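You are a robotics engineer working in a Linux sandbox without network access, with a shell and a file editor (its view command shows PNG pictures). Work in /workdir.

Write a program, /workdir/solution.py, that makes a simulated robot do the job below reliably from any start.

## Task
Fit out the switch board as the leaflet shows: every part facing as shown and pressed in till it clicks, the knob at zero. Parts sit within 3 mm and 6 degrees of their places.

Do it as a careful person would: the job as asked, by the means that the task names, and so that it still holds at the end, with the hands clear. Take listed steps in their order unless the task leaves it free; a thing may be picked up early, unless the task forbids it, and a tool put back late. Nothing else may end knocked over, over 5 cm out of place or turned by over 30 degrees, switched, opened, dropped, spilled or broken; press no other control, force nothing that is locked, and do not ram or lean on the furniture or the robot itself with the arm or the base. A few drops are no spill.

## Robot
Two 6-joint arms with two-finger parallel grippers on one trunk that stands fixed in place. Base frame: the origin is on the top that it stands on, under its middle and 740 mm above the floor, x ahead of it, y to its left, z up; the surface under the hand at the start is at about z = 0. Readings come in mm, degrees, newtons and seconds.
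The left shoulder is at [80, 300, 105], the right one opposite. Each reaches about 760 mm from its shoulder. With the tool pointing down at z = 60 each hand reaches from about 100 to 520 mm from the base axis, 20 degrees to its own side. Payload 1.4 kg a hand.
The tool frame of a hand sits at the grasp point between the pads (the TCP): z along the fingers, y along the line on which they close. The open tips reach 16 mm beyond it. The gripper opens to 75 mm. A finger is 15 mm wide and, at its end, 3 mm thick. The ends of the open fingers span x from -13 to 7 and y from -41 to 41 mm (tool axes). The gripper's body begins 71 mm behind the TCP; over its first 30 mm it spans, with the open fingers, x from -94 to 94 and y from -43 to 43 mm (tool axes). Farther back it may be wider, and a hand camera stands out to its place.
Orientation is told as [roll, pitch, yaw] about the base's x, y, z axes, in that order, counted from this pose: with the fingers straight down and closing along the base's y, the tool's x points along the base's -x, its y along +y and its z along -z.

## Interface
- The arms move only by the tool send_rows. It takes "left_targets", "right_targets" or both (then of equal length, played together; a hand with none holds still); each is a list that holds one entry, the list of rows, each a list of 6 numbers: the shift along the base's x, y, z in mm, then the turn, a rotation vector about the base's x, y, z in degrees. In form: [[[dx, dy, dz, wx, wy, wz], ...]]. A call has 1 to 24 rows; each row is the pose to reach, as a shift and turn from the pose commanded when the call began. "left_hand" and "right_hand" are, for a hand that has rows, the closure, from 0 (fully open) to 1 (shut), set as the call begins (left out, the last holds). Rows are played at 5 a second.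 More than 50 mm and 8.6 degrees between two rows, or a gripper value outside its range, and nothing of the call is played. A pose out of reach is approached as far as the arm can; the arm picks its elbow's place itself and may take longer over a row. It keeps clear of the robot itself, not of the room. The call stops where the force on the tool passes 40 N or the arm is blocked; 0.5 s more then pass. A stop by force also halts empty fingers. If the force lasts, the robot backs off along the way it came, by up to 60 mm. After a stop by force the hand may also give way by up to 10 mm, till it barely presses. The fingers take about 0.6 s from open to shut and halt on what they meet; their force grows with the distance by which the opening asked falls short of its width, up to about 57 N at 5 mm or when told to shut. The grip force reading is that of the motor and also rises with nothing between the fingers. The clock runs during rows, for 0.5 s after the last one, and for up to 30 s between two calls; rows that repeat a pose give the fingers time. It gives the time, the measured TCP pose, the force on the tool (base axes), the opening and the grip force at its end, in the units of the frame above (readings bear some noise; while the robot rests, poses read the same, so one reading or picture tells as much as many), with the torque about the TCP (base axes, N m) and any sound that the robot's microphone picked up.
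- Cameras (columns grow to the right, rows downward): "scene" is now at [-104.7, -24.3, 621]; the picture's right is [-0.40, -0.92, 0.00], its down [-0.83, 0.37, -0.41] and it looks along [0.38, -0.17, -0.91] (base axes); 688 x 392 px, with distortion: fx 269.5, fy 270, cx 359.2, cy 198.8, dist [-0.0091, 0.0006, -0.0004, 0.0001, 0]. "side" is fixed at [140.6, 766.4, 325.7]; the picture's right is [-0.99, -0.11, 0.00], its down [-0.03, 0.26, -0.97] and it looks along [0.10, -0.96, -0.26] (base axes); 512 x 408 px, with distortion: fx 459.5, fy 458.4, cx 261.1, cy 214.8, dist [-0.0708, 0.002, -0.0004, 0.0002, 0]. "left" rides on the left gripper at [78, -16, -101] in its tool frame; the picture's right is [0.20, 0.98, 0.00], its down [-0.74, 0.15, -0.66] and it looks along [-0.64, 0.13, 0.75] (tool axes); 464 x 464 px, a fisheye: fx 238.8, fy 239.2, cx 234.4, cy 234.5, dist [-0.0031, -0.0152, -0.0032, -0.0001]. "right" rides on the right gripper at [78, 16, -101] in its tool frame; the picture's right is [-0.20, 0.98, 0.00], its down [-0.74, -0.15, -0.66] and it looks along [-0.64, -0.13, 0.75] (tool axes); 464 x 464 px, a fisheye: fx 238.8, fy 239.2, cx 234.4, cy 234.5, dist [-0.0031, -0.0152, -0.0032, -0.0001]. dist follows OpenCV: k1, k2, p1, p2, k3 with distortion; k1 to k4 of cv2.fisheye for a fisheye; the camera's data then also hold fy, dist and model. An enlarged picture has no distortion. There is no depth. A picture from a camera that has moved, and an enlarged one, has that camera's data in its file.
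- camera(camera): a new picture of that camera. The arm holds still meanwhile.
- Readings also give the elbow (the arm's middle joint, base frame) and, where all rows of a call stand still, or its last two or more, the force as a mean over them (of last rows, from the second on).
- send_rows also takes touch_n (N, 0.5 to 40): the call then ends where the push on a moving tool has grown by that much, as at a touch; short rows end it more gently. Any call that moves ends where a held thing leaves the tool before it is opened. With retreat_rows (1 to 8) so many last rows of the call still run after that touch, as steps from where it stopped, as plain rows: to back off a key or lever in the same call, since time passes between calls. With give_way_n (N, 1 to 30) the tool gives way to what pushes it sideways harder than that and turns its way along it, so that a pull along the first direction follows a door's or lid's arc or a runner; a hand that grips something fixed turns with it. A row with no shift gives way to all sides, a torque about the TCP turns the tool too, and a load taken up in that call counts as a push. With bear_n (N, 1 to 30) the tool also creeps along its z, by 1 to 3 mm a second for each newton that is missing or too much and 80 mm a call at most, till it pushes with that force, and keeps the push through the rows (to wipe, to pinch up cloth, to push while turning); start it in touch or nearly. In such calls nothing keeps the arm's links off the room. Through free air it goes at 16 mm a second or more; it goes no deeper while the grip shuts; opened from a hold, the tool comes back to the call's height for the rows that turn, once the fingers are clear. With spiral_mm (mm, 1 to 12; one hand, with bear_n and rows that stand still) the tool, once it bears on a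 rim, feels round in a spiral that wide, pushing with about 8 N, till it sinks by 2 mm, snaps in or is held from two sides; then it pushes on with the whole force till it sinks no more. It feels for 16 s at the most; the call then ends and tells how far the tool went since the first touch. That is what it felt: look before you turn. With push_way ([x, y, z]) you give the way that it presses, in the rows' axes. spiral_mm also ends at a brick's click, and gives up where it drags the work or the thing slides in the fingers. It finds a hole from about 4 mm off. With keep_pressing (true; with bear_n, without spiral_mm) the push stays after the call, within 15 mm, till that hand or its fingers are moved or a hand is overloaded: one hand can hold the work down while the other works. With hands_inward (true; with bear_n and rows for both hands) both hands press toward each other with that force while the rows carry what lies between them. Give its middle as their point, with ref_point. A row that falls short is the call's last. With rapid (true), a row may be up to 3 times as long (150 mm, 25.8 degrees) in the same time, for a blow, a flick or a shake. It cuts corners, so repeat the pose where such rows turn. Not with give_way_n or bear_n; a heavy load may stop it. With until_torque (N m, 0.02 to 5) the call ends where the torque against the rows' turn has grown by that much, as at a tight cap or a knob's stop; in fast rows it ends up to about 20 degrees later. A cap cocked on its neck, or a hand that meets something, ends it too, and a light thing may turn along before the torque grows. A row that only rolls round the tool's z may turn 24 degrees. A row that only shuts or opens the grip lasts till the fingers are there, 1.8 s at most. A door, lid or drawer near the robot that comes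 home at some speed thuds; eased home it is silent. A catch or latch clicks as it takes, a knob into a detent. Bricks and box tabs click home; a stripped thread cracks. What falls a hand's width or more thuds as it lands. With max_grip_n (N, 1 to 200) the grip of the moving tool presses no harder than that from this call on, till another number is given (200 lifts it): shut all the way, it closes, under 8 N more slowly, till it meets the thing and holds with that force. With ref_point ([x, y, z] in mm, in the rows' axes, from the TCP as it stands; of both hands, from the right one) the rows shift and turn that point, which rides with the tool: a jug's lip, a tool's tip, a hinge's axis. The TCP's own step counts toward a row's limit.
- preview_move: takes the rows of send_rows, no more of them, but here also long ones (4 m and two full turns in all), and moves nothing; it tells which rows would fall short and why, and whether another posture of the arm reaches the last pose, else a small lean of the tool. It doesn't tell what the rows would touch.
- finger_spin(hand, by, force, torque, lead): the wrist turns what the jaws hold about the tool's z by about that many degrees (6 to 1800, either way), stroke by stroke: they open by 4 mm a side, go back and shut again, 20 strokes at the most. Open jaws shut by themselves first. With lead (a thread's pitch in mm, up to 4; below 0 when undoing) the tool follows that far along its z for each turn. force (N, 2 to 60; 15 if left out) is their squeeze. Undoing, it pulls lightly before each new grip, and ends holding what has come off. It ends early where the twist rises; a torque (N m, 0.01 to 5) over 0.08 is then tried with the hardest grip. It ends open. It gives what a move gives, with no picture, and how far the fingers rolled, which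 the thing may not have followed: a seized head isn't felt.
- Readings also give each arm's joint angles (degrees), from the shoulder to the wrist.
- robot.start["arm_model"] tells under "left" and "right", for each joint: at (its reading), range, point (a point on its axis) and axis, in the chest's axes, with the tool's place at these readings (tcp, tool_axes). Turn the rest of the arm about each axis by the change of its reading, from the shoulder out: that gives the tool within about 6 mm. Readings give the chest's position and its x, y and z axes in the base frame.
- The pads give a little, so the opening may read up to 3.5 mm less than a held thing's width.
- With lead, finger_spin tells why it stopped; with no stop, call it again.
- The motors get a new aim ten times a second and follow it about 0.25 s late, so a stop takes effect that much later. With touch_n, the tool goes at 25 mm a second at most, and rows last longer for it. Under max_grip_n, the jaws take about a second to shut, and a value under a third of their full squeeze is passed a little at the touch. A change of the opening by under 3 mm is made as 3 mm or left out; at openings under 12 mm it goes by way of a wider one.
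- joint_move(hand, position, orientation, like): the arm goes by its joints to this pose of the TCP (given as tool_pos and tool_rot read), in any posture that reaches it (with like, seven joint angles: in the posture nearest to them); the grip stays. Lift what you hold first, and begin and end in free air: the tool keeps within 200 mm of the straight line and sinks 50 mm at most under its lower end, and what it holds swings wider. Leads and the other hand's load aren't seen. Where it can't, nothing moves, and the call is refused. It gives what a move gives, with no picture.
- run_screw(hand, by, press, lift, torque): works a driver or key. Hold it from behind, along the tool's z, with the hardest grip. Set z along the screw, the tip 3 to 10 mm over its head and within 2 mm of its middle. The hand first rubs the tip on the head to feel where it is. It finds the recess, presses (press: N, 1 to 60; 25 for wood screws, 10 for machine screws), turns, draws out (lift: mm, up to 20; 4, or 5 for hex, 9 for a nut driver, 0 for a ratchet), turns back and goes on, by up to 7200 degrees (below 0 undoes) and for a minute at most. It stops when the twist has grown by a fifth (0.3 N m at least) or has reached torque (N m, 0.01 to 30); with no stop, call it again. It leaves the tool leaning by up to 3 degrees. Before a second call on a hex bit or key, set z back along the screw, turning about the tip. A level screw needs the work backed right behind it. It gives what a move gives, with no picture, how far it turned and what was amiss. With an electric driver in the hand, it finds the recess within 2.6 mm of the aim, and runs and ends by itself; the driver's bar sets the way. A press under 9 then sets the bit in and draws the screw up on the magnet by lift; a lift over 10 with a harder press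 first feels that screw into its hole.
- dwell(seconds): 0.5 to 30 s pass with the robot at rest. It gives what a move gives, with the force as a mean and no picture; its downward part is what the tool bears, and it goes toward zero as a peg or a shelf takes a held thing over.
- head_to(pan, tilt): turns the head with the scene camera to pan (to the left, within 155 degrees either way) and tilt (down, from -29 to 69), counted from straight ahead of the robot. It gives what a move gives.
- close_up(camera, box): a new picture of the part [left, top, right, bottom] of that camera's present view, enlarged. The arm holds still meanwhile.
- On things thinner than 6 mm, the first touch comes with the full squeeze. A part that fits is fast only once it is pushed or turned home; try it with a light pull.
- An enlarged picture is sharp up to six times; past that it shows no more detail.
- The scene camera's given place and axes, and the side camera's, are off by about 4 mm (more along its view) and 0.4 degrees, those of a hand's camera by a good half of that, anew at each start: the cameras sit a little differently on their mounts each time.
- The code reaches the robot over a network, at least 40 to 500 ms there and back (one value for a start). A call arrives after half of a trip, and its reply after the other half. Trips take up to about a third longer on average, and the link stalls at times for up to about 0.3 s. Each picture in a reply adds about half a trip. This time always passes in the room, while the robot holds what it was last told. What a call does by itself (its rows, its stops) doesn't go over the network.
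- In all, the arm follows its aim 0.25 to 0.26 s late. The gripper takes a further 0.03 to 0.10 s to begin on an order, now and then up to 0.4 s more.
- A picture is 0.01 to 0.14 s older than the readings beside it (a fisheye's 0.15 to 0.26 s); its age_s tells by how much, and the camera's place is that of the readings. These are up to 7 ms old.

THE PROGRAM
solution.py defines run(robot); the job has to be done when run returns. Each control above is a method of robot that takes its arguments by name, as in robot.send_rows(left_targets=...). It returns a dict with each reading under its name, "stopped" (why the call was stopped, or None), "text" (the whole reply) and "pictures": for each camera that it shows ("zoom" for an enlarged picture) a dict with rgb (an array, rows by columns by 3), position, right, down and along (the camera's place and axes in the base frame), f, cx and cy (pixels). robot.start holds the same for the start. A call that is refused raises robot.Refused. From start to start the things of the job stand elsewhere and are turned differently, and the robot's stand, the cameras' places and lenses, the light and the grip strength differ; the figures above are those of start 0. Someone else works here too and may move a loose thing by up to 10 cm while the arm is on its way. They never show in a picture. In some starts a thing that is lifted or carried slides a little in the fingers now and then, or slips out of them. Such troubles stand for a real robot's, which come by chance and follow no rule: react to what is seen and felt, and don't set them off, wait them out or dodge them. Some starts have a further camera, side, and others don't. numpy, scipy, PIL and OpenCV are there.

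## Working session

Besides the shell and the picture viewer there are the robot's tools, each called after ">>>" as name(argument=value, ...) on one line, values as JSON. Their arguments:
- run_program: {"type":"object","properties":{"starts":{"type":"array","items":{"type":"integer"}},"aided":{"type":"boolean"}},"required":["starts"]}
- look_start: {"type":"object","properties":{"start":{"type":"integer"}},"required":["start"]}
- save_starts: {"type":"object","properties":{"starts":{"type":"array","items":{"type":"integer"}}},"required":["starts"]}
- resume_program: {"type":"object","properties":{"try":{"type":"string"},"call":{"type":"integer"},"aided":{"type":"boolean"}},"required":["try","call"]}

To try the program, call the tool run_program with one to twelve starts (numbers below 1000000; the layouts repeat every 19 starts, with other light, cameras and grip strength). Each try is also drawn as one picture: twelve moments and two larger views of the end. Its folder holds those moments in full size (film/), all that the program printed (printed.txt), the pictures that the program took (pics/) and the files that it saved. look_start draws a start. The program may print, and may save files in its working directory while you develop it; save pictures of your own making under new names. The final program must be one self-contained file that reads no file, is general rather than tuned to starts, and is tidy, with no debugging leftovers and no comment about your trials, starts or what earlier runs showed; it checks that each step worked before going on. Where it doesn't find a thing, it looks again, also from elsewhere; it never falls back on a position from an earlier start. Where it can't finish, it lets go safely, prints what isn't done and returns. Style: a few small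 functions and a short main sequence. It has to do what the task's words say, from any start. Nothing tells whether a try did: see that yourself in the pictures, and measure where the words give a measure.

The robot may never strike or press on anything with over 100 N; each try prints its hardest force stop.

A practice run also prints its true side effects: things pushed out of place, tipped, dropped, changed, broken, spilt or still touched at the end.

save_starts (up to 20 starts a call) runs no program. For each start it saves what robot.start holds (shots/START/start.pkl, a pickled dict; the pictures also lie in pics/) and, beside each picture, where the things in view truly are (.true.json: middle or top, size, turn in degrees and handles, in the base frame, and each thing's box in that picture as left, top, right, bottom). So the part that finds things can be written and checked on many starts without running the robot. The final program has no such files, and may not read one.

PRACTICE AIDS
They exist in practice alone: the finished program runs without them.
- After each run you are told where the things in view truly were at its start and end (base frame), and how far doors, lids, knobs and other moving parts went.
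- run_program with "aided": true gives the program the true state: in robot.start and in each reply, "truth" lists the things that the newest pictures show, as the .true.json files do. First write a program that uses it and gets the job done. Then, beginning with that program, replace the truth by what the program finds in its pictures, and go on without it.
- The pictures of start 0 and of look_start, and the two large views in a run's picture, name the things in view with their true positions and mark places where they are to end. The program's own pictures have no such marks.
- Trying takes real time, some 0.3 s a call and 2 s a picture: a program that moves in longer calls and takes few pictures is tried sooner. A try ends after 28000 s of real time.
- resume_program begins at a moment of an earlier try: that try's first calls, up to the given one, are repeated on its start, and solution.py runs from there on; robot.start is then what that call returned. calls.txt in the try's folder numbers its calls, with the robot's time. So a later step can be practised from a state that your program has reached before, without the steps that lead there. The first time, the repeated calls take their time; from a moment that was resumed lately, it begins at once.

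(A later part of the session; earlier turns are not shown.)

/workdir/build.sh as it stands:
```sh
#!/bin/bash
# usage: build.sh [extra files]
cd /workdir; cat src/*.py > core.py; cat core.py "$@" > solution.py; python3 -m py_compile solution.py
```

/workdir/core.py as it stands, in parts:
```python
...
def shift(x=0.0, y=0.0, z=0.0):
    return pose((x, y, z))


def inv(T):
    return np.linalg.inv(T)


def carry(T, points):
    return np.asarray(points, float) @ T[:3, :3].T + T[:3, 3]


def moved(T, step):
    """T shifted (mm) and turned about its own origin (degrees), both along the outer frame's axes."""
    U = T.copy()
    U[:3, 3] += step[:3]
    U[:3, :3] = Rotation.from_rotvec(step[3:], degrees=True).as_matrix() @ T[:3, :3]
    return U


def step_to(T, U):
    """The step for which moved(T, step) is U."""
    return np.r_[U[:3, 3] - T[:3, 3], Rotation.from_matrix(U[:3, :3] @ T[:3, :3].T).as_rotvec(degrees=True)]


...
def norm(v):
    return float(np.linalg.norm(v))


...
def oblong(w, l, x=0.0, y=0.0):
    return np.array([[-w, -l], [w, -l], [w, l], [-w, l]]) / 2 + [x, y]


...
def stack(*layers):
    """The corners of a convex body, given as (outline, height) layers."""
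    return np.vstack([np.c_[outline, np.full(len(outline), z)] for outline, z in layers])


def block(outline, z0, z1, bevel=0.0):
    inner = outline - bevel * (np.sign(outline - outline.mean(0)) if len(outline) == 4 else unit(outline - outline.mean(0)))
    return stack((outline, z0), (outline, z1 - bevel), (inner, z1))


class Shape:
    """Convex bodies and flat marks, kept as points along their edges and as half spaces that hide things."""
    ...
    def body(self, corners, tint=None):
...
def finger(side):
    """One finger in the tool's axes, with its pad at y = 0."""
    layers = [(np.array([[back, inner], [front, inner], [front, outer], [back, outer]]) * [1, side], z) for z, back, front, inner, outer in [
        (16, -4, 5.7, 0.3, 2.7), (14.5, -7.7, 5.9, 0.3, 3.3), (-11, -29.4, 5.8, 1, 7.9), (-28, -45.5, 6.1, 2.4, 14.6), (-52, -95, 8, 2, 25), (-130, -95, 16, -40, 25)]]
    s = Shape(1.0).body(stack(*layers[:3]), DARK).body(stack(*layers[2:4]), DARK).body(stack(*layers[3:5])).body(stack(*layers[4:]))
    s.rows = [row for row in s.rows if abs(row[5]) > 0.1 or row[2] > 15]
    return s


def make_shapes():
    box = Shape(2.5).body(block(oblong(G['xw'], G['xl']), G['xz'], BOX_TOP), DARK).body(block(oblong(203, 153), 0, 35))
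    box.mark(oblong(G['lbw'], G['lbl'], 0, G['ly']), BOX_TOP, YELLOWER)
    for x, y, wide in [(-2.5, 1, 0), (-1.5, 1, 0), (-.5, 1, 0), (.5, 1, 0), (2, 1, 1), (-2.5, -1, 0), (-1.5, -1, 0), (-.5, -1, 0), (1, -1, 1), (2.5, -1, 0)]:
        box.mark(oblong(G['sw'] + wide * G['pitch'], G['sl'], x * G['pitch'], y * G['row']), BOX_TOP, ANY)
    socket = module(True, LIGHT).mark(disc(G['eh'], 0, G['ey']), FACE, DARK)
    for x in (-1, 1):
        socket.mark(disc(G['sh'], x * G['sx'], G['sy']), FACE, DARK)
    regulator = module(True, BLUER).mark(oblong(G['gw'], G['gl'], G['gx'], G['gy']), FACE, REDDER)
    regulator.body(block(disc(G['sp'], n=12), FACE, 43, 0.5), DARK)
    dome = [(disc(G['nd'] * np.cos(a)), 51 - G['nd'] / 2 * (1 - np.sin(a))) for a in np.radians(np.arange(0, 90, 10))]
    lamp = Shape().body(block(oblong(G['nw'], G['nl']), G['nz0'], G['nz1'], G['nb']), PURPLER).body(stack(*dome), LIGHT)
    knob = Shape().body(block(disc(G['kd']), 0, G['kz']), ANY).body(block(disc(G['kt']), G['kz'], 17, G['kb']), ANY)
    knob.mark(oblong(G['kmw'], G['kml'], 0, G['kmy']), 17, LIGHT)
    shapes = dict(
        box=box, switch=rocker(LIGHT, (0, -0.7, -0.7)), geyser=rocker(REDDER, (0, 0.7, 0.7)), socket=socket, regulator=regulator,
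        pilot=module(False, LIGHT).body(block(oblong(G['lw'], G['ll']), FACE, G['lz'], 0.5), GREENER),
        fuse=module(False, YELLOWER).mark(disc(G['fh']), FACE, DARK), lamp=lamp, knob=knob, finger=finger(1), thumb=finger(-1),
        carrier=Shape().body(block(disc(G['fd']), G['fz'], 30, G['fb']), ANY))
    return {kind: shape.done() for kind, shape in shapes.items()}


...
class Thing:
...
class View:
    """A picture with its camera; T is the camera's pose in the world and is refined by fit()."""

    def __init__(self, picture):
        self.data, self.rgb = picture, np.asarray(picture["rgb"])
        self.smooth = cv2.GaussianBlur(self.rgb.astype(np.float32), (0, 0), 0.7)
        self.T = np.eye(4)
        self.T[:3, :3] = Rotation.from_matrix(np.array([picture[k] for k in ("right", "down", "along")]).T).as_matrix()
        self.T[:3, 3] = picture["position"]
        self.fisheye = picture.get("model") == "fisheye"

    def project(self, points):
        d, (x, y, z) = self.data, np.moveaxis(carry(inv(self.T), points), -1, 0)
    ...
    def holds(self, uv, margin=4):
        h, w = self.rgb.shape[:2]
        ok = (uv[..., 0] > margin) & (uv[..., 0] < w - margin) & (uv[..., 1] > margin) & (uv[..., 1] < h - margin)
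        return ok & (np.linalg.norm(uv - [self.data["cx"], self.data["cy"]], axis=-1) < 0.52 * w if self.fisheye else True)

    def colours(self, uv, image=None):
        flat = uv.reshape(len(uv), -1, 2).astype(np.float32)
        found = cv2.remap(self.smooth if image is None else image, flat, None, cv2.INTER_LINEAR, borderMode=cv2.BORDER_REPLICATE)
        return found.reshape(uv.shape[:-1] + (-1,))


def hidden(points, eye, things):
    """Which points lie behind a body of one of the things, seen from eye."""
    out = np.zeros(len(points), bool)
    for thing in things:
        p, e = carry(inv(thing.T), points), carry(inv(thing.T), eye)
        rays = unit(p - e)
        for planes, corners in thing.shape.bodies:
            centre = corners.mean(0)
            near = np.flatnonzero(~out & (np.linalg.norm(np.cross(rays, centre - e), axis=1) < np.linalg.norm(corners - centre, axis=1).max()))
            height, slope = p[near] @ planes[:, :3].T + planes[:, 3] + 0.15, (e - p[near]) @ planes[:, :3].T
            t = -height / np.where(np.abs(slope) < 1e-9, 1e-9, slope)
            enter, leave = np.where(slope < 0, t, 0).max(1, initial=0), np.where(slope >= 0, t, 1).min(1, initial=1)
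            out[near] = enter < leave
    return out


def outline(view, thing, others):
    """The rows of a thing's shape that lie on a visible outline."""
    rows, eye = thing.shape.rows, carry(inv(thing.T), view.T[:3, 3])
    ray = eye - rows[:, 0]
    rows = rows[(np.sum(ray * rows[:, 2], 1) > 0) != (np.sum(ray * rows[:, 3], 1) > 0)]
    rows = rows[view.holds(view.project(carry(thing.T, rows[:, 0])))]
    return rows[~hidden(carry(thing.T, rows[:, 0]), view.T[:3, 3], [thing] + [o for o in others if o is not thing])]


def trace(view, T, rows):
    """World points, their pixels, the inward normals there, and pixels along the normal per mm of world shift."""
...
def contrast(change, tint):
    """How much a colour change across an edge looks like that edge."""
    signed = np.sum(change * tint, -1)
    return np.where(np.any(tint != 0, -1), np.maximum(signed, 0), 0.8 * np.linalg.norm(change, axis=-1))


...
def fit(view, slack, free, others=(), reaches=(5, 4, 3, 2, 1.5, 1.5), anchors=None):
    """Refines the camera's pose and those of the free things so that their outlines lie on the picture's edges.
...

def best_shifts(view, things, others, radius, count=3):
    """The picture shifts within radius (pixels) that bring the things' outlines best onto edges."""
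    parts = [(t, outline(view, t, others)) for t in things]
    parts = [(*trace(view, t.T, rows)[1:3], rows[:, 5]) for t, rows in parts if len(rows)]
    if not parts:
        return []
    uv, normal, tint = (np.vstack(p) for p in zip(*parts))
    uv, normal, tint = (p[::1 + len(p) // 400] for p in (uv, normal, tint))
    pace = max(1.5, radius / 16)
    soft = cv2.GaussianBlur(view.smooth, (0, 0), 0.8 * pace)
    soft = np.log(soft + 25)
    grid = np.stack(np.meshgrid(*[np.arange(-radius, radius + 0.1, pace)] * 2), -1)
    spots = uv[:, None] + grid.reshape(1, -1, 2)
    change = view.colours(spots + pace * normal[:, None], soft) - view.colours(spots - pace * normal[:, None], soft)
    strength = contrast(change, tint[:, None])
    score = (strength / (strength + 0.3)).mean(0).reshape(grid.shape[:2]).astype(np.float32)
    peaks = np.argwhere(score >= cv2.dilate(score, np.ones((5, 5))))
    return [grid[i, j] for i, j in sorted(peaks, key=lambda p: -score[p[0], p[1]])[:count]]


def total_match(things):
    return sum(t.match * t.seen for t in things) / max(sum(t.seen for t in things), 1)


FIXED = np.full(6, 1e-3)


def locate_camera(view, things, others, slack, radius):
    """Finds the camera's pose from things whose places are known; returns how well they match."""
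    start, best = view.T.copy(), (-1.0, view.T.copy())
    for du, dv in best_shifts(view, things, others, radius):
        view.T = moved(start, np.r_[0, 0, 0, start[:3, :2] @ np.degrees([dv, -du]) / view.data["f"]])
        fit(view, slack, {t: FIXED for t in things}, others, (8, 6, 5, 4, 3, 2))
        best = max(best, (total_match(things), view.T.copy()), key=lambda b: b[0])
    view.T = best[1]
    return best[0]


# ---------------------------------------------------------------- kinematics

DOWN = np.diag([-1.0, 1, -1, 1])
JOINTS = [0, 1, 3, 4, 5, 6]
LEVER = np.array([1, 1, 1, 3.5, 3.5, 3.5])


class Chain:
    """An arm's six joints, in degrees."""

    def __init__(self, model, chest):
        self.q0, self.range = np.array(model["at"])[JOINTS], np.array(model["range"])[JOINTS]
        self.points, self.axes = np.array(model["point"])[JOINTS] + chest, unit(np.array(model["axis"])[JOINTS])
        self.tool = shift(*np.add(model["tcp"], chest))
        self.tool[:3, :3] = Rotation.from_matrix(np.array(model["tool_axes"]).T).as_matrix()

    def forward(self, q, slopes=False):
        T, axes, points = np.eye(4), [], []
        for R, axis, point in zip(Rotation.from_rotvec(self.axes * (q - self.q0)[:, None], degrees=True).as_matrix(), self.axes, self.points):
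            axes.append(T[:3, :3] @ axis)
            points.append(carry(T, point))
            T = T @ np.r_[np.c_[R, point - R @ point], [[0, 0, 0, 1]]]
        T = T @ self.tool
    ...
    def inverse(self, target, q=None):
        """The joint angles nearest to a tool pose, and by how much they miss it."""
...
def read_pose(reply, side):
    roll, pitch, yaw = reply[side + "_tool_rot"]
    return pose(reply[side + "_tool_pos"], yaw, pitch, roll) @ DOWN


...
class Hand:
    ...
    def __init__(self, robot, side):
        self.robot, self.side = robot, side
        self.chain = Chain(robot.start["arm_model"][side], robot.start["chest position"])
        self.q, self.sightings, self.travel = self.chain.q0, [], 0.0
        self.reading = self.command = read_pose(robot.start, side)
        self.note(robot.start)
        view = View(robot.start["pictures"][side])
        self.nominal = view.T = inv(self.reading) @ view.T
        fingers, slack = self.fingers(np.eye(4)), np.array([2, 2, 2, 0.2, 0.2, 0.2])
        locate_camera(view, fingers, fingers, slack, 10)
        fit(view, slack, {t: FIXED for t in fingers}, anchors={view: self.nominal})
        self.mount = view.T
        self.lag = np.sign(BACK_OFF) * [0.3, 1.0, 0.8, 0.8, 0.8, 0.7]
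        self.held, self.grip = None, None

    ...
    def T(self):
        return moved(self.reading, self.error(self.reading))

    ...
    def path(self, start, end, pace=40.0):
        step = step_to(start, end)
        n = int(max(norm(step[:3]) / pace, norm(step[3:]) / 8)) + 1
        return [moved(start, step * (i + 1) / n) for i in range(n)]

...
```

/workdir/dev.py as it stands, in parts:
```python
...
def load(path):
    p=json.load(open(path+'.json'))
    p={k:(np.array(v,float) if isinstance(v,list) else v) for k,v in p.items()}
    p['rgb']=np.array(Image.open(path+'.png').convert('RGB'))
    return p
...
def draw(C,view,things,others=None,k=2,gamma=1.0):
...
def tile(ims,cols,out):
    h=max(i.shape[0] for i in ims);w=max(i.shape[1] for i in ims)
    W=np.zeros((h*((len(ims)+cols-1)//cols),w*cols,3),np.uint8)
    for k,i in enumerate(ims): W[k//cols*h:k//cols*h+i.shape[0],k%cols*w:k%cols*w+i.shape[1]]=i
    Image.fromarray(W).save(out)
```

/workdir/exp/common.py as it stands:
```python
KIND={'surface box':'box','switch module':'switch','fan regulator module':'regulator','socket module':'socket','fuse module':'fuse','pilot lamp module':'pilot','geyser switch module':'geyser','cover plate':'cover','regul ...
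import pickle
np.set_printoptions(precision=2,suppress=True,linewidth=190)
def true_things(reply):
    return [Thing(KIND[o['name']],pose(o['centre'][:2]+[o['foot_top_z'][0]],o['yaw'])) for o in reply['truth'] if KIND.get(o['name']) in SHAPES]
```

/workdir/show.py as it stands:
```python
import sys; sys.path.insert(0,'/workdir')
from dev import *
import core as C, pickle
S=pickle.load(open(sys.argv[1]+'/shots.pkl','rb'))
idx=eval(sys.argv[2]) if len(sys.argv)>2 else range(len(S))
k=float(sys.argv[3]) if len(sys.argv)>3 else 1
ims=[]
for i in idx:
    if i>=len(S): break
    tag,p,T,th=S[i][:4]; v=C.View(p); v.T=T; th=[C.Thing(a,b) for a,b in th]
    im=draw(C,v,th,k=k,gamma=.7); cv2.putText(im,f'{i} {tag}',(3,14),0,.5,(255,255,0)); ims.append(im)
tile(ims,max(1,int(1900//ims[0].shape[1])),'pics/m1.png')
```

>>> run_program(starts=[26,45], aided=true)

```text
start 26: the program ran to its end; ended at 222 s after 158 calls; force stops 0; side effects: none; picture: runs/012_start26/film.png
truly, at the start (base frame, mm): surface box middle [340.0, -20.0, 19.0], turned -90.0 degrees; switch module middle [440.0, 333.0, 23.0], turned -90.0 degrees; switch module middle [440.0, 289.0, 23.0], turned -90.0 degrees; switch module middle [440.0, 245.0, 23.0], turned -90.0 degrees; switch module middle [440.0, 201.0, 23.0], turned -90.0 degrees; switch module middle [440.0, 157.0, 23.0], turned -90.0 degrees; fan regulator module middle [360.0, 201.0, 26.0], turned -90.0 degrees; socket module middle [360.0, 325.0, 21.0], turned -90.0 degrees; fuse module middle [280.0, 291.0, 21.0], turned -90.0 degrees; pilot lamp module middle [280.0, 335.0, 22.0], turned -90.0 degrees; geyser switch module middle [360.0, 263.0, 23.0], turned -90.0 degrees; cover plate middle [347.0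, -334.0, 28.0], turned -91.0 degrees; regulator knob middle [465.0, -335.0, 13.0], turned -91.0 degrees; fuse carrier middle [280.0, 245.0, 21.0], turned -90.0 degrees; night lamp middle [280.0, 175.0, 32.0], turned -90.0 degrees; module tray middle [360.0, 245.0, 11.0], turned -90.0 degrees
truly, at the end (base frame, mm): surface box middle [340.0, -20.0, 19.0], turned -90.0 degrees; switch module middle [440.0, 333.0, 23.0], turned -90.0 degrees; switch module middle [440.0, 289.0, 23.0], turned -90.0 degrees; switch module middle [440.0, 245.0, 23.0], turned -90.0 degrees; switch module middle [440.0, 201.0, 23.0], turned -90.0 degrees; switch module middle [440.0, 157.0, 23.0], turned -90.0 degrees; fan regulator module middle [360.0, 201.0, 26.0], turned -90.0 degrees; socket module middle [360.0, 325.0, 21.0], turned -90.0 degrees; fuse module middle [280.0, 291.0, 21.0], turned -90.0 degrees; pilot lamp module middle [280.0, 335.0, 22.0], turned -90.0 degrees; geyser switch module middle [360.0, 263.0, 23.0], turned -90.0 degrees; cover plate middle [347.0, -334.0, 28.0], turned -91.0 degrees; regulator knob middle [465.0, -335.0, 13.0], turned -91.0 degrees; fuse carrier middle [280.0, 245.0, 21.0], turned -90.0 degrees; night lamp middle [280.0, 175.0, 32.0], turned -90.0 degrees; cover plate tray middle [367.0, -334.0, 12.0], turned -91.0 degrees

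start 45: the program ran to its end; ended at 237 s after 158 calls; force stops 0; side effects: none; picture: runs/012_start45/film.png
truly, at the start (base frame, mm): surface box middle [340.0, -20.0, 19.0], turned -90.0 degrees; switch module middle [440.0, 333.0, 23.0], turned -90.0 degrees; switch module middle [440.0, 289.0, 23.0], turned -90.0 degrees; switch module middle [440.0, 245.0, 23.0], turned -90.0 degrees; switch module middle [440.0, 201.0, 23.0], turned -90.0 degrees; switch module middle [440.0, 157.0, 23.0], turned -90.0 degrees; fan regulator module middle [360.0, 201.0, 26.0], turned -90.0 degrees; socket module middle [360.0, 325.0, 21.0], turned -90.0 degrees; fuse module middle [280.0, 291.0, 21.0], turned -90.0 degrees; pilot lamp module middle [280.0, 335.0, 22.0], turned -90.0 degrees; geyser switch module middle [360.0, 263.0, 23.0], turned -90.0 degrees; cover plate middle [347.0, -334.0, 28.0], turned -91.0 degrees; regulator knob middle [465.0, -335.0, 13.0], turned -91.0 degrees; fuse carrier middle [280.0, 245.0, 21.0], turned -90.0 degrees; night lamp middle [280.0, 175.0, 32.0], turned -90.0 degrees; module tray middle [360.0, 245.0, 11.0], turned -90.0 degrees
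truly, at the end (base frame, mm): surface box middle [340.0, -20.0, 19.0], turned -90.0 degrees; switch module middle [440.0, 333.0, 23.0], turned -90.0 degrees; switch module middle [440.0, 289.0, 23.0], turned -90.0 degrees; switch module middle [440.0, 245.0, 23.0], turned -90.0 degrees; switch module middle [440.0, 201.0, 23.0], turned -90.0 degrees; switch module middle [440.0, 157.0, 23.0], turned -90.0 degrees; fan regulator module middle [360.0, 201.0, 26.0], turned -90.0 degrees; socket module middle [360.0, 325.0, 21.0], turned -90.0 degrees; fuse module middle [280.0, 291.0, 21.0], turned -90.0 degrees; pilot lamp module middle [280.0, 335.0, 22.0], turned -90.0 degrees; geyser switch module middle [360.0, 263.0, 23.0], turned -90.0 degrees; cover plate middle [347.0, -334.0, 28.0], turned -91.0 degrees; regulator knob middle [465.0, -335.0, 13.0], turned -91.0 degrees; fuse carrier middle [280.0, 245.0, 21.0], turned -90.0 degrees; night lamp middle [280.0, 175.0, 32.0], turned -90.0 degrees; cover plate tray middle [367.0, -334.0, 12.0], turned -91.0 degrees
```

```bash
cd /workdir && cat >> dev.py <<'EOF'
def plot(series,size=(460,330),title=''):
    W,H=size; im=np.full((H,W,3),255,np.uint8); X=np.concatenate([s[0] for s in series]); Y=np.concatenate([s[1] for s in series])
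    x0,x1,y0,y1=X.min(),X.max()+1e-9,Y.min(),Y.max()+1e-9; cols=[(200,0,0),(0,0,220),(0,140,0),(200,120,0),(150,0,150),(0,150,150)]
    f=lambda x,y:(int(45+(x-x0)/(x1-x0)*(W-55)),int(H-20-(y-y0)/(y1-y0)*(H-40)))
    for y in np.linspace(y0,y1,6): cv2.line(im,f(x0,y),f(x1,y),(225,225,225)); cv2.putText(im,f'{y:.2f}',(0,f(x0,y)[1]),0,.4,(0,0,0))
    for x in np.linspace(x0,x1,6): cv2.putText(im,f'{x:.1f}',(f(x,y0)[0]-12,H-4),0,.4,(0,0,0))
    for k,(x,y) in enumerate(series):
        P=[f(a,b) for a,b in zip(x,y)]
        for a,b in zip(P,P[1:]): cv2.line(im,a,b,cols[k%6])
        for a in P: cv2.circle(im,a,2,cols[k%6],-1)
    cv2.putText(im,title,(50,14),0,.5,(0,0,0)); return im
EOF
cat > /tmp/a.py <<'EOF'
import sys; sys.path.insert(0,'/workdir')
from dev import *
import core as C, pickle
np.set_printoptions(precision=2,suppress=True,linewidth=190)
L=[]
for s in (26,45):
    log,d=pickle.load(open(f'runs/012_start{s}/log.pkl','rb')); ch=C.Chain.__new__(C.Chain); ch.__dict__=d; L.append(log)
    for tag in dict.fromkeys(l[0] for l in log):
        e=np.array([l[2]-l[3] for l in log if l[0]==tag]); print(s,tag,e.mean(0),e.std(0))
    print(np.array([l[2]-l[3] for l in log if l[0]=='dwell']))
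    E=np.array([l[2]-l[3] for l in log]); tau=[]
    for l in log:
        J=ch.forward(l[3],True)[1]; tau.append(np.degrees(J[:3].T@l[4])/1000+J[3:].T@l[5])
    tau=np.array(tau)
    for j in range(6):
        p=np.polyfit(np.radians(E[:,j]),tau[:,j],1); print('joint',j,p,np.std(tau[:,j]-np.polyval(p,np.radians(E[:,j]))))
ims=[]
for j in range(6):
    ims.append(plot([(np.array([l[2][j]-log[0][2][j] for l in log if l[0]=='ramp']),np.array([l[3][j]-log[0][2][j] for l in log if l[0]=='ramp'])) for log in L],(600,450),f'j{j+1}'))
tile(ims,3,'pics/m1.png')
EOF
python3 /tmp/a.py
```

```text
26 ramp [-0.01 -0.53  0.15 -0.36 -0.34 -0.24] [0.36 1.02 0.9  0.74 0.72 0.63]
26 dwell [-0.23 -1.57  1.27 -1.18 -0.72 -0.37] [0.03 0.02 0.04 0.03 0.03 0.04]
26 back [-0.42 -1.64  1.31 -1.21 -1.21 -0.84] [0.12 0.2  0.26 0.21 0.12 0.18]
26 app2_4 [ 0.41  0.99 -0.87  1.16  1.11  1.3 ] [0.12 0.17 0.25 0.16 0.14 0.12]
26 app5_4 [ 0.45  0.87 -0.76  0.72  1.02  1.02] [0.06 0.15 0.18 0.12 0.11 0.06]
26 app10_4 [ 0.5   1.04 -0.93  0.7   0.92  1.09] [0.1  0.09 0.06 0.09 0.07 0.1 ]
26 app20_4 [ 0.46  0.87 -0.68  0.61  0.92  0.98] [0.07 0.16 0.22 0.16 0.09 0.07]
26 app20_3 [ 0.4   1.01 -0.86  0.75  0.84  0.93] [0.07 0.1  0.17 0.15 0.08 0.15]
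[[-0.27 -1.59  1.33 -1.16 -0.75 -0.42]
 [-0.24 -1.58  1.31 -1.16 -0.74 -0.39]
 [-0.22 -1.54  1.24 -1.14 -0.74 -0.37]
 [-0.22 -1.58  1.28 -1.23 -0.69 -0.34]
 [-0.2  -1.54  1.21 -1.2  -0.69 -0.32]]
joint 0 [-23.92  -0.02] 0.18476002453128457
joint 1 [27.43  0.22] 0.2973292766725021
joint 2 [-96.67   0.02] 0.7239606516735322
joint 3 [76.74  0.12] 0.5064218262063434
joint 4 [2.5  0.03] 0.10105002053265691
joint 5 [ 8.72 -0.02] 0.05908690868924789
45 ramp [ 0.02 -0.5   0.1  -0.3  -0.32 -0.2 ] [0.41 1.06 0.96 0.74 0.76 0.71]
45 dwell [-0.29 -1.87  1.39 -1.36 -0.95 -0.71] [0.03 0.07 0.1  0.05 0.05 0.04]
45 back [-0.44 -1.67  1.38 -1.27 -1.21 -0.8 ] [0.08 0.12 0.16 0.14 0.13 0.11]
45 app2_4 [ 0.41  1.09 -0.83  0.96  1.07  1.17] [0.08 0.09 0.14 0.11 0.07 0.11]
45 app5_4 [ 0.4   1.07 -0.96  0.86  0.94  0.95] [0.12 0.09 0.04 0.03 0.08 0.11]
45 app10_4 [ 0.47  0.92 -0.74  0.59  1.03  0.99] [0.09 0.09 0.12 0.12 0.11 0.06]
45 app20_4 [ 0.44  1.11 -0.97  0.8   0.85  0.8 ] [0.08 0.09 0.09 0.09 0.11 0.16]
45 app20_3 [ 0.44  0.99 -0.82  0.61  0.83  0.92] [0.05 0.07 0.11 0.06 0.07 0.08]
[[-0.34 -1.97  1.54 -1.43 -1.01 -0.72]
 [-0.32 -1.93  1.47 -1.4  -1.   -0.7 ]
 [-0.28 -1.84  1.35 -1.34 -0.91 -0.67]
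 [-0.27 -1.82  1.32 -1.33 -0.91 -0.67]
 [-0.27 -1.78  1.26 -1.3  -0.93 -0.77]]
joint 0 [-18.77  -0.03] 0.18382748639222257
joint 1 [25.79  0.18] 0.30113135015457143
joint 2 [-92.54  -0.04] 0.6661984181064934
joint 3 [77.08  0.1 ] 0.45476313976585153
joint 4 [1.77 0.03] 0.09609192415120307
joint 5 [ 8.47 -0.02] 0.06448186219095368
```

View /workdir/pics/m1.png

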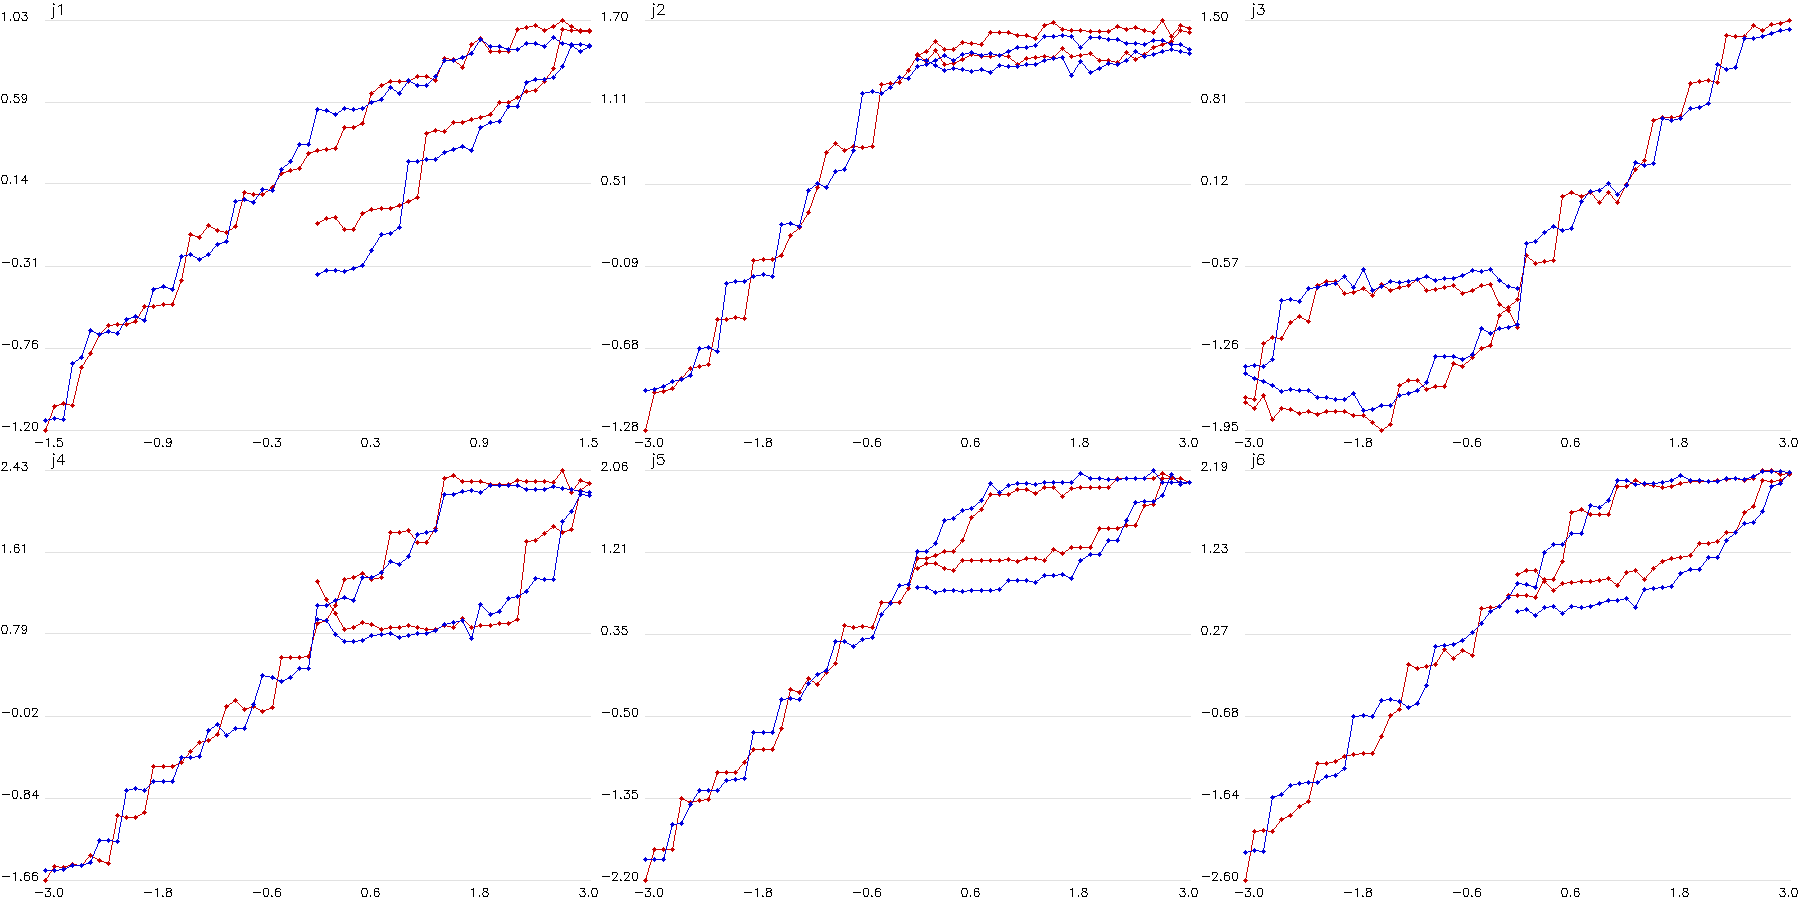

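```bash
cd /workdir
python3 - <<'EOF'
s=open('src/30_fit.py').read()
s=s.replace('''        self.fisheye = picture.get("model") == "fisheye"
''','''        self.fisheye = picture.get("model") == "fisheye"
        self.riders = []
''').replace('''is refined by fit()."""''','''is refined by fit().

    riders are the things that move with the camera, in its own axes."""''')
s=s.replace('def hidden(points, eye, things):','def hidden(points, eye, things, margin=-0.15):').replace("planes[:, 3] + 0.15,","planes[:, 3] - margin,").replace("np.linalg.norm(corners - centre, axis=1).max()))","np.linalg.norm(corners - centre, axis=1).max() + 2))")
s=s.replace('''    rows = rows[view.holds(view.project(carry(thing.T, rows[:, 0])))]
    return rows[~hidden(carry(thing.T, rows[:, 0]), view.T[:3, 3], [thing] + [o for o in others if o is not thing])]''',
'''    rows = rows[view.holds(view.project(carry(thing.T, rows[:, 0])))]
    rows = rows[~hidden(carry(inv(view.T) @ thing.T, rows[:, 0]), np.zeros(3), view.riders, 1.0)]
    return rows[~hidden(carry(thing.T, rows[:, 0]), view.T[:3, 3], [thing] + [o for o in others if o is not thing])]''')
a=s.index("def best_shifts"); 
s=s[:a]+'''def total_match(things):
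    return sum(t.match * t.seen for t in things) / max(sum(t.seen for t in things), 1)


def likely_steps(view, things, others, slack):
    """The steps of the camera, within slack, that bring the things' outlines best onto edges, patch by patch."""
    parts = [(t, outline(view, t, others)) for t in things]
    parts = [(*trace(view, t.T, rows)[:3], rows[:, 5], np.full(len(rows), k)) for k, (t, rows) in enumerate(parts) if len(rows)]
    if not parts:
        return []
    points, uv, normal, tint, owner = (np.concatenate(p)[::1 + sum(map(len, p)) // 700] for p in zip(*parts))
    patch = np.unique(np.c_[owner, uv // 70], axis=0, return_inverse=True)[1].ravel()
    member = (patch == np.arange(patch.max() + 1)[:, None]).astype(np.float32)
    centres = member @ points / member.sum(1)[:, None]
    slopes = np.stack([view.project(carry(view.T @ inv(moved(view.T, 0.1 * e)), centres)) - view.project(centres) for e in np.eye(6)], -1) * 10
    pace = np.clip(2.5 * np.median(np.linalg.norm(slopes * slack, axis=2)) / 18, 1.0, 4.0)
    soft = np.log(cv2.GaussianBlur(view.smooth, (0, 0), 0.6 * pace) + 25)
    spots = uv[:, None] + pace * np.stack(np.meshgrid(*[np.arange(-18, 19)] * 2), -1).reshape(1, -1, 2)
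    strength = contrast(view.colours(spots + pace * normal[:, None], soft) - view.colours(spots - pace * normal[:, None], soft), tint[:, None])
    maps = (member @ (strength / (strength + 0.25))).reshape(-1, 37, 37) / member.sum(1)[:, None, None]
    maps = (maps - maps.mean((1, 2), keepdims=True)).clip(0) ** 2 * member.sum(1)[:, None, None] / len(uv)
    rng = np.random.default_rng(0)
    swarms = rng.normal(size=(4, 2000, 6)) * np.array([0.5, 1, 1, 1.3])[:, None, None]
    for blur in (2.0, 1.5, 1.0, 0.7, 0.5, 0.5):
        table = np.pad([cv2.GaussianBlur(m, (0, 0), blur) for m in maps], [(0, 0), (1, 1), (1, 1)])
        u, v = np.rint(np.einsum("pij,snj->isnp", slopes * slack / pace, swarms) + 19).astype(int).clip(0, 38)
        score = np.log(table[np.arange(len(maps)), v, u].sum(-1) + 1e-9) - 0.02 * np.sum(swarms ** 2, -1)
        best = np.take_along_axis(swarms, np.argsort(-score)[:, :30, None], 1)
        a, b, c = (best[:, rng.integers(30, size=1000)] for _ in range(3))
        swarms = np.concatenate([best, a + 0.5 * (b - c) + 0.05 * blur * rng.normal(size=a.shape)], 1)
    return best[:, 0] * slack


FIXED = np.full(6, 1e-3)


def locate_camera(view, things, others, slack):
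    """Finds the camera's pose from things whose places are known; returns how well they match."""
    start, best, tried = view.T.copy(), (-1.0, view.T.copy()), []
    for step in [np.zeros(6), *likely_steps(view, things, others, slack)]:
        if all(np.abs((step - other) / slack).max() > 0.3 for other in tried):
            tried.append(step)
            view.T = moved(start, step)
            fit(view, slack, {t: FIXED for t in things}, others, (5, 4, 3, 2), {view: start})
            best = max(best, (total_match(things), view.T.copy()), key=lambda b: b[0])
    view.T = best[1]
    return best[0]


'''
open('src/30_fit.py','w').write(s)
s=open('src/50_hand.py').read().replace("slack, 10)","slack)"); open('src/50_hand.py','w').write(s)
s=open('src/20_models.py').read()
s=s.replace("(-52, -95, 8, 2, 25), (-130, -95, 16, -40, 25)]]","(-52, -95, 8, 2, 25), (-62, -95, 8, 2, 25)]]").replace("finger=finger(1),","palm=Shape().body(block(oblong(112, 90, -39), -140, -60)), finger=finger(1),")
open('src/20_models.py','w').write(s)
EOF
./build.sh; cat > /tmp/t1.py <<'EOF'
import sys,time; sys.path.insert(0,'/workdir')
from dev import *
import core as C, pickle
np.set_printoptions(precision=2,suppress=True,linewidth=190)
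def riders(mount,w): return [C.Thing(k,C.inv(mount)@T) for k,T in (('finger',C.shift(0,w/2,0)),('thumb',C.shift(0,-w/2,0)),('palm',np.eye(4)))]
rng=np.random.default_rng(1); ims=[]
S=pickle.load(open('runs/011_start26/shots.pkl','rb'))
st=pickle.load(open('shots/7/start.pkl','rb')); mount=C.inv(C.read_pose(st,'left'))@C.View(st['pictures']['left']).T
for i in (0,1,2,4,5,14,15):
    tag,p,T,th=S[i]; v=C.View(p); th=[C.Thing(a,b) for a,b in th]
    v.riders=[C.Thing(t.kind,C.inv(T)@t.T) for t in th[13:]]+riders(mount,60)[2:]; th=th[:13]
    v.T=C.moved(v.T,np.array([0,0,-10,0,0,0])); SL=np.array([8,8,8,3,3,3.])
    t=time.time(); m=C.locate_camera(v,th,th,SL); m=C.locate_camera(v,th,th,SL); T1=v.T.copy(); print(i,round(m,2),C.step_to(T,T1),round(time.time()-t,1))
    ims.append(draw(C,v,th,k=1,gamma=.7)); res=[]
    for k in range(10):
        v.T=C.moved(T1,rng.normal(size=6)*SL*.8); m=C.locate_camera(v,th,th,SL); res.append((m,C.norm(C.step_to(T1,v.T)*C.LEVER)))
    print(np.array(res).T)
tile(ims,4,'pics/m1.png')
EOF
python3 /tmp/t1.py
```

```text
0 0.66 [13.57  2.73  1.81 -0.93  4.6  -0.15] 0.6
[[0.66 0.66 0.66 0.66 0.66 0.66 0.66 0.66 0.66 0.66]
 [0.31 0.02 0.02 0.01 0.05 0.19 0.05 0.08 0.31 0.06]]
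1 0.69 [12.91 -0.08  1.89  0.17  5.87 -0.  ] 0.8
[[0.69 0.69 0.69 0.69 0.69 0.7  0.69 0.69 0.69 0.69]
 [0.04 0.02 0.01 0.04 0.02 0.03 0.03 0.03 0.01 0.02]]
2 0.68 [10.52 -2.54  3.56  1.77  6.1  -0.36] 0.6
[[0.68 0.68 0.68 0.68 0.68 0.68 0.68 0.68 0.68 0.68]
 [0.08 0.01 0.02 0.02 0.04 0.02 0.03 0.02 0.02 0.03]]
4 0.83 [-0.39  0.22  0.09 -0.04 -0.07  0.08] 0.8
[[0.83 0.83 0.83 0.83 0.83 0.83 0.83 0.83 0.83 0.83]
 [0.09 0.05 0.14 0.19 0.06 0.06 0.03 0.06 0.14 0.07]]
5 0.83 [-0.25  0.05  0.05 -0.01 -0.07  0.02] 0.5
[[0.83 0.83 0.83 0.83 0.83 0.83 0.83 0.83 0.83 0.83]
 [0.16 0.1  0.03 0.07 0.07 0.01 0.2  0.06 0.08 0.16]]
14 0.79 [-0.46  0.22 -0.09 -0.1  -0.13  0.06] 0.8
[[0.79 0.79 0.79 0.79 0.79 0.79 0.79 0.79 0.79 0.79]
 [0.09 0.02 0.2  0.26 0.11 0.07 0.09 0.1  0.15 0.04]]
15 0.64 [ 0.29 -0.27 -0.04  0.08  0.09 -0.06] 0.7
[[0.64 0.64 0.65 0.65 0.64 0.64 0.64 0.64 0.65 0.65]
 [0.04 0.12 0.13 0.01 0.02 0.01 0.03 0.05 0.05 0.03]]
```

View /workdir/pics/m1.png

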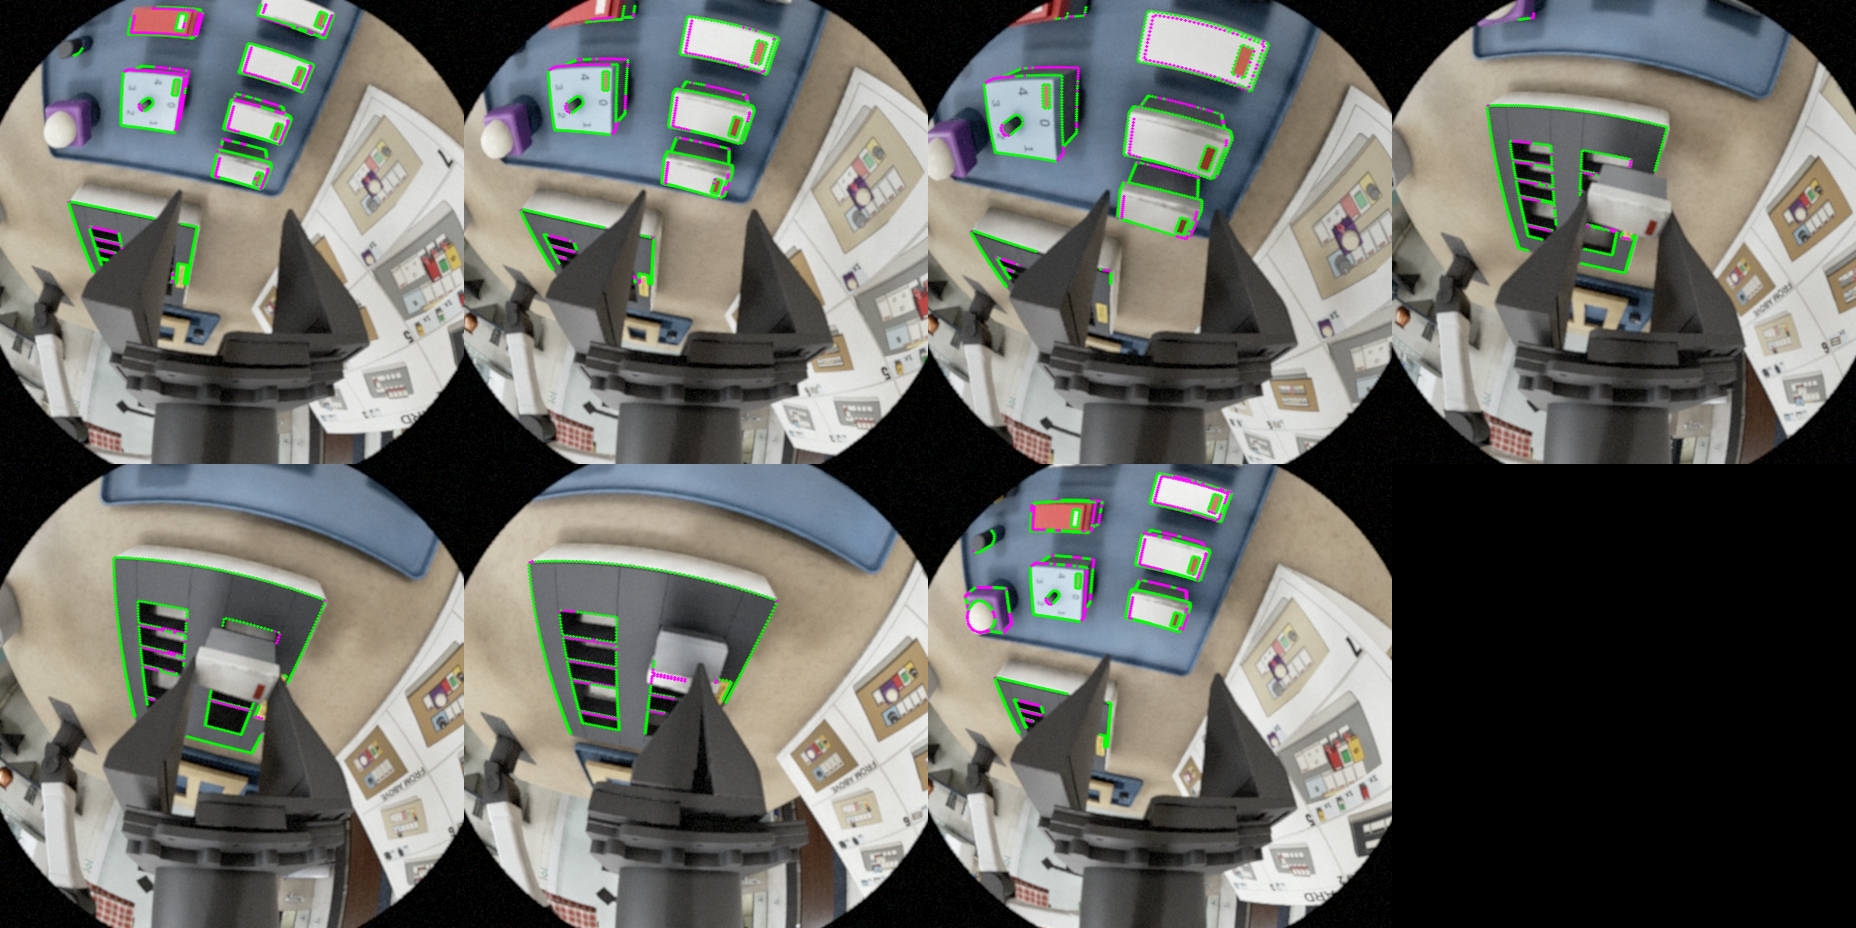

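```bash
cd /workdir && cat > src/50_hand.py <<'EOF'
# ---------------------------------------------------------------- hands

SAG = np.array([0, 2.8, -2.3, 2.9, 0, 0])
STIFFNESS = np.radians([150, 150, 150, 10, 10, 10]) * 1000


def slack(mm, degrees):
    return np.array([mm] * 3 + [degrees] * 3, float)


class Hand:
    """An arm with its gripper and camera. Poses are true ones; sightings tell how the readings differ from them.

    A joint trails its aim by bias + drag when it moves up and by bias - drag when it moves down."""

    def __init__(self, robot, side):
        self.robot, self.side = robot, side
        self.chain = Chain(robot.start["arm_model"][side], robot.start["chest position"])
        self.bias, self.drag = np.array([0, -0.3, 0.23, -0.2, -0.12, 0.1]), np.array([0.43, 1.3, 1.05, 0.95, 1.0, 0.9])
        self.reading, self.sightings, self.travel = read_pose(robot.start, side), [], 0.0
        self.held, self.grip, self.clicks = None, None, 0
        self.note(robot.start)
        self.aim = self.q
        self.lens = View(robot.start["pictures"][side])
        self.lens.T = nominal = inv(self.reading) @ self.lens.T
        fingers = self.parts()[:2]
        locate_camera(self.lens, fingers, fingers, slack(2, 0.2))
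        fit(self.lens, slack(2, 0.2), {t: FIXED for t in fingers}, anchors={self.lens: nominal})
        self.remount = self.lens.T @ inv(nominal)

    def parts(self):
        return [Thing("finger", shift(y=self.width / 2)), Thing("thumb", shift(y=-self.width / 2)), Thing("palm", np.eye(4))]

    def note(self, reply):
        was, self.reading = self.reading, read_pose(reply, self.side)
        self.travel += norm(step_to(was, self.reading) * LEVER)
        self.q = self.chain.inverse(self.reading, np.array(reply[self.side + "_joint angles"])[JOINTS], 0)[0]
        self.width, self.force = reply[self.side + "_width"], np.array(reply[self.side + "_wrist_force"])
        self.clicks += "click" in reply.get("text", "")

    def _traits(self, reading):
        q = self.chain.inverse(reading, self.q)[0]
        J = self.chain.forward(q, True)[1]
        return q, J, self.travel, step_to(self.chain.forward(q), self.chain.forward(q + SAG))

    def error(self, reading):
        """The step from a read pose to the true one, by a Gaussian process over the sightings."""
        def covariance(a, b):
            near = np.exp(-0.5 * np.sum(((a[0] - b[0]) / [50, 35, 35, 35, 40, 90]) ** 2))
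            recent = np.exp(-abs(a[2] - b[2]) / 150 - 0.5 * np.sum(((a[0] - b[0]) / 25) ** 2))
            return a[1] @ b[1].T + np.diag(slack(16, 1) * (1 + 0.5 * near + 0.08 * recent))
        here, past = self._traits(reading), self.sightings[-24:]
        if not past:
            return here[3]
        K = np.block([[covariance(a, b) for b, _ in past] for a, _ in past]) + np.diag(np.tile(slack(0.02, 0.002), len(past)))
        return here[3] + np.hstack([covariance(here, b) for b, _ in past]) @ np.linalg.solve(K, np.concatenate([e - a[3] for a, e in past]))

    def sighted(self, T):
        self.sightings.append((self._traits(self.reading), step_to(self.reading, T)))

    @property
    def T(self):
        return moved(self.reading, self.error(self.reading))

    def as_read(self, T):
        reading = T
        for _ in range(3):
            reading = moved(reading, step_to(moved(reading, self.error(reading)), T))
        return reading

    def send(self, aims, width=None, **options):
        """Plays joint aims; False if the robot stopped short."""
        rows, last = [], self.aim
        for aim in aims:
            n = parts_of(step_to(self.chain.forward(last), self.chain.forward(aim)), 44, 7.5)
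            rows += [last + (aim - last) * (i + 1) / n for i in range(n)]
            last = aim
        if width is not None:
            options[self.side + "_hand"] = float(np.clip(1 - width / 75, 0, 1))
        for i in range(0, len(rows), 24):
            origin = self.chain.forward(self.aim)
            options[self.side + "_targets"] = [[step_to(origin, self.chain.forward(q)).round(3).tolist() for q in rows[i:i + 24]]]
            reply = self.robot.send_rows(**options)
            self.note(reply)
            self.aim = rows[i:i + 24][-1]
            if reply["stopped"] or "bear_n" in options:
                self.relax()
                return not reply["stopped"]
        return True

    def relax(self):
        """Sets the robot's aim to where the arm is, which ends any push and makes the aim known again."""
        self.aim = self.q
        roll, pitch, yaw = Rotation.from_matrix((self.reading @ DOWN)[:3, :3]).as_euler("xyz", degrees=True)
        self.note(self.robot.joint_move(hand=self.side, position=self.reading[:3, 3].tolist(), orientation=[roll, pitch, yaw],
                                        like=np.insert(self.q, 2, 0).tolist()))

    def follow(self, joints, width=None):
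        """Leads the joints through these angles, aiming past each by what its friction holds back."""
        aims, way, turned = [], np.zeros(6), self.q
        for q in joints:
            going = np.abs(q - turned) > 0.15
            way, turned = np.where(going, np.sign(q - turned), way), np.where(going, q, turned)
            aims.append(q + self.bias + way * self.drag)
        start = self.q + self.bias + np.sign(aims[0] - joints[0] - self.bias) * self.drag * 0.7
        return self.send([start, *aims, aims[-1]], width)

    def move(self, *targets, pace=40.0, width=None):
        """Moves the tool along straight lines, pace mm at a time."""
        joints, start = [self.q], self.reading
        for target in map(self.as_read, targets):
            step = step_to(start, target)
            n = parts_of(step, pace, 7)
            for i in range(n):
                joints.append(self.chain.inverse(moved(start, step * (i + 1) / n), joints[-1])[0])
            start = target
        return self.follow(joints[1:], width)

    def settle(self, T):
        """Comes to a pose with a short run-up of every joint, from above and in the sense in which the tool sinks."""
        goal = self.as_read(T)
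        q = self.chain.inverse(goal, self.q)[0]
        sinking = np.linalg.solve(self.chain.forward(q, True)[1], [0, 0, -1, 0, 0, 0])
        way = np.r_[1, np.sign(sinking[1:4]), 1, 1]
        aim = q + self.bias + way * self.drag
        run_up = way * (2 * self.drag + np.r_[1, np.clip(np.abs(sinking[1:4]) * 12, 1, 2.5), 1.3, 1.3])
        self.send([aim - k * run_up for k in (1, 1, 1, 0.6, 0.4, 0.2, 0, 0)])
        short = np.clip(q - self.q, -1, 1)
        self.bias, self.drag = self.bias + 0.35 * short, self.drag + 0.15 * way * short

    def jaws(self, width):
        self.send([self.aim] * 4, width)

    def picture(self, centre=None, half=80):
        """A view through the hand's camera, enlarged about a point of the tool if one is given; posed in the tool's axes."""
        if centre is None:
            view = View(self.robot.camera(camera=self.side)["pictures"][self.side])
            view.T = self.lens.T
        else:
            u, v = self.lens.project(centre)
            view = View(self.robot.close_up(camera=self.side, box=[u - half, v - half, u + half, v + half])["pictures"]["zoom"])
            view.T = self.lens.T
        riders = self.parts() + ([Thing(self.held.kind, self.grip)] if self.held else [])
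        view.riders = [Thing(t.kind, inv(view.T) @ t.T) for t in riders]
        return view


EOF
python3 - <<'EOF'
import sys; sys.path.insert(0,'/workdir')
from dev import *
a=load('runs/011_start26/pics/011_zoom') if False else None
import glob
for f in sorted(glob.glob('runs/010_start0/pics/0[23]*.json'))[:6]:
    if 'true' in f: continue
    d=json.load(open(f)); print(f,{k:d[k] for k in d if k in('position','right','along','f','cx','cy')})
EOF
```

```text
runs/010_start0/pics/024_zoom.json {'position': [221.3, 435.3, 159.0], 'right': [0.5144, 0.8558, 0.0538], 'along': [0.5834, -0.3033, -0.7534], 'f': 679.3, 'cx': 228.6, 'cy': 272.8}
runs/010_start0/pics/026_zoom.json {'position': [221.1, 434.8, 158.6], 'right': [0.5121, 0.8574, 0.0515], 'along': [0.5844, -0.3039, -0.7524], 'f': 679.3, 'cx': 228.6, 'cy': 272.8}
runs/010_start0/pics/028_zoom.json {'position': [221.4, 434.4, 157.9], 'right': [0.5086, 0.8593, 0.0539], 'along': [0.5879, -0.3009, -0.7509], 'f': 679.3, 'cx': 228.6, 'cy': 272.8}
runs/010_start0/pics/031_zoom.json {'position': [221.4, 434.3, 157.6], 'right': [0.509, 0.8592, 0.0529], 'along': [0.5869, -0.3014, -0.7515], 'f': 679.3, 'cx': 228.6, 'cy': 272.8}
runs/010_start0/pics/033_left.json {'position': [221.4, 434.2, 157.6], 'right': [0.5092, 0.8591, 0.0524], 'along': [0.5864, -0.3017, -0.7518], 'f': 238.8, 'cx': 234.4, 'cy': 234.5}
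runs/010_start0/pics/035_zoom.json {'position': [128.0, -515.3, 200.5], 'right': [-0.4659, 0.8838, -0.0441], 'along': [0.6058, 0.2823, -0.7439], 'f': 680.5, 'cx': 232.8, 'cy': 267.1}
```

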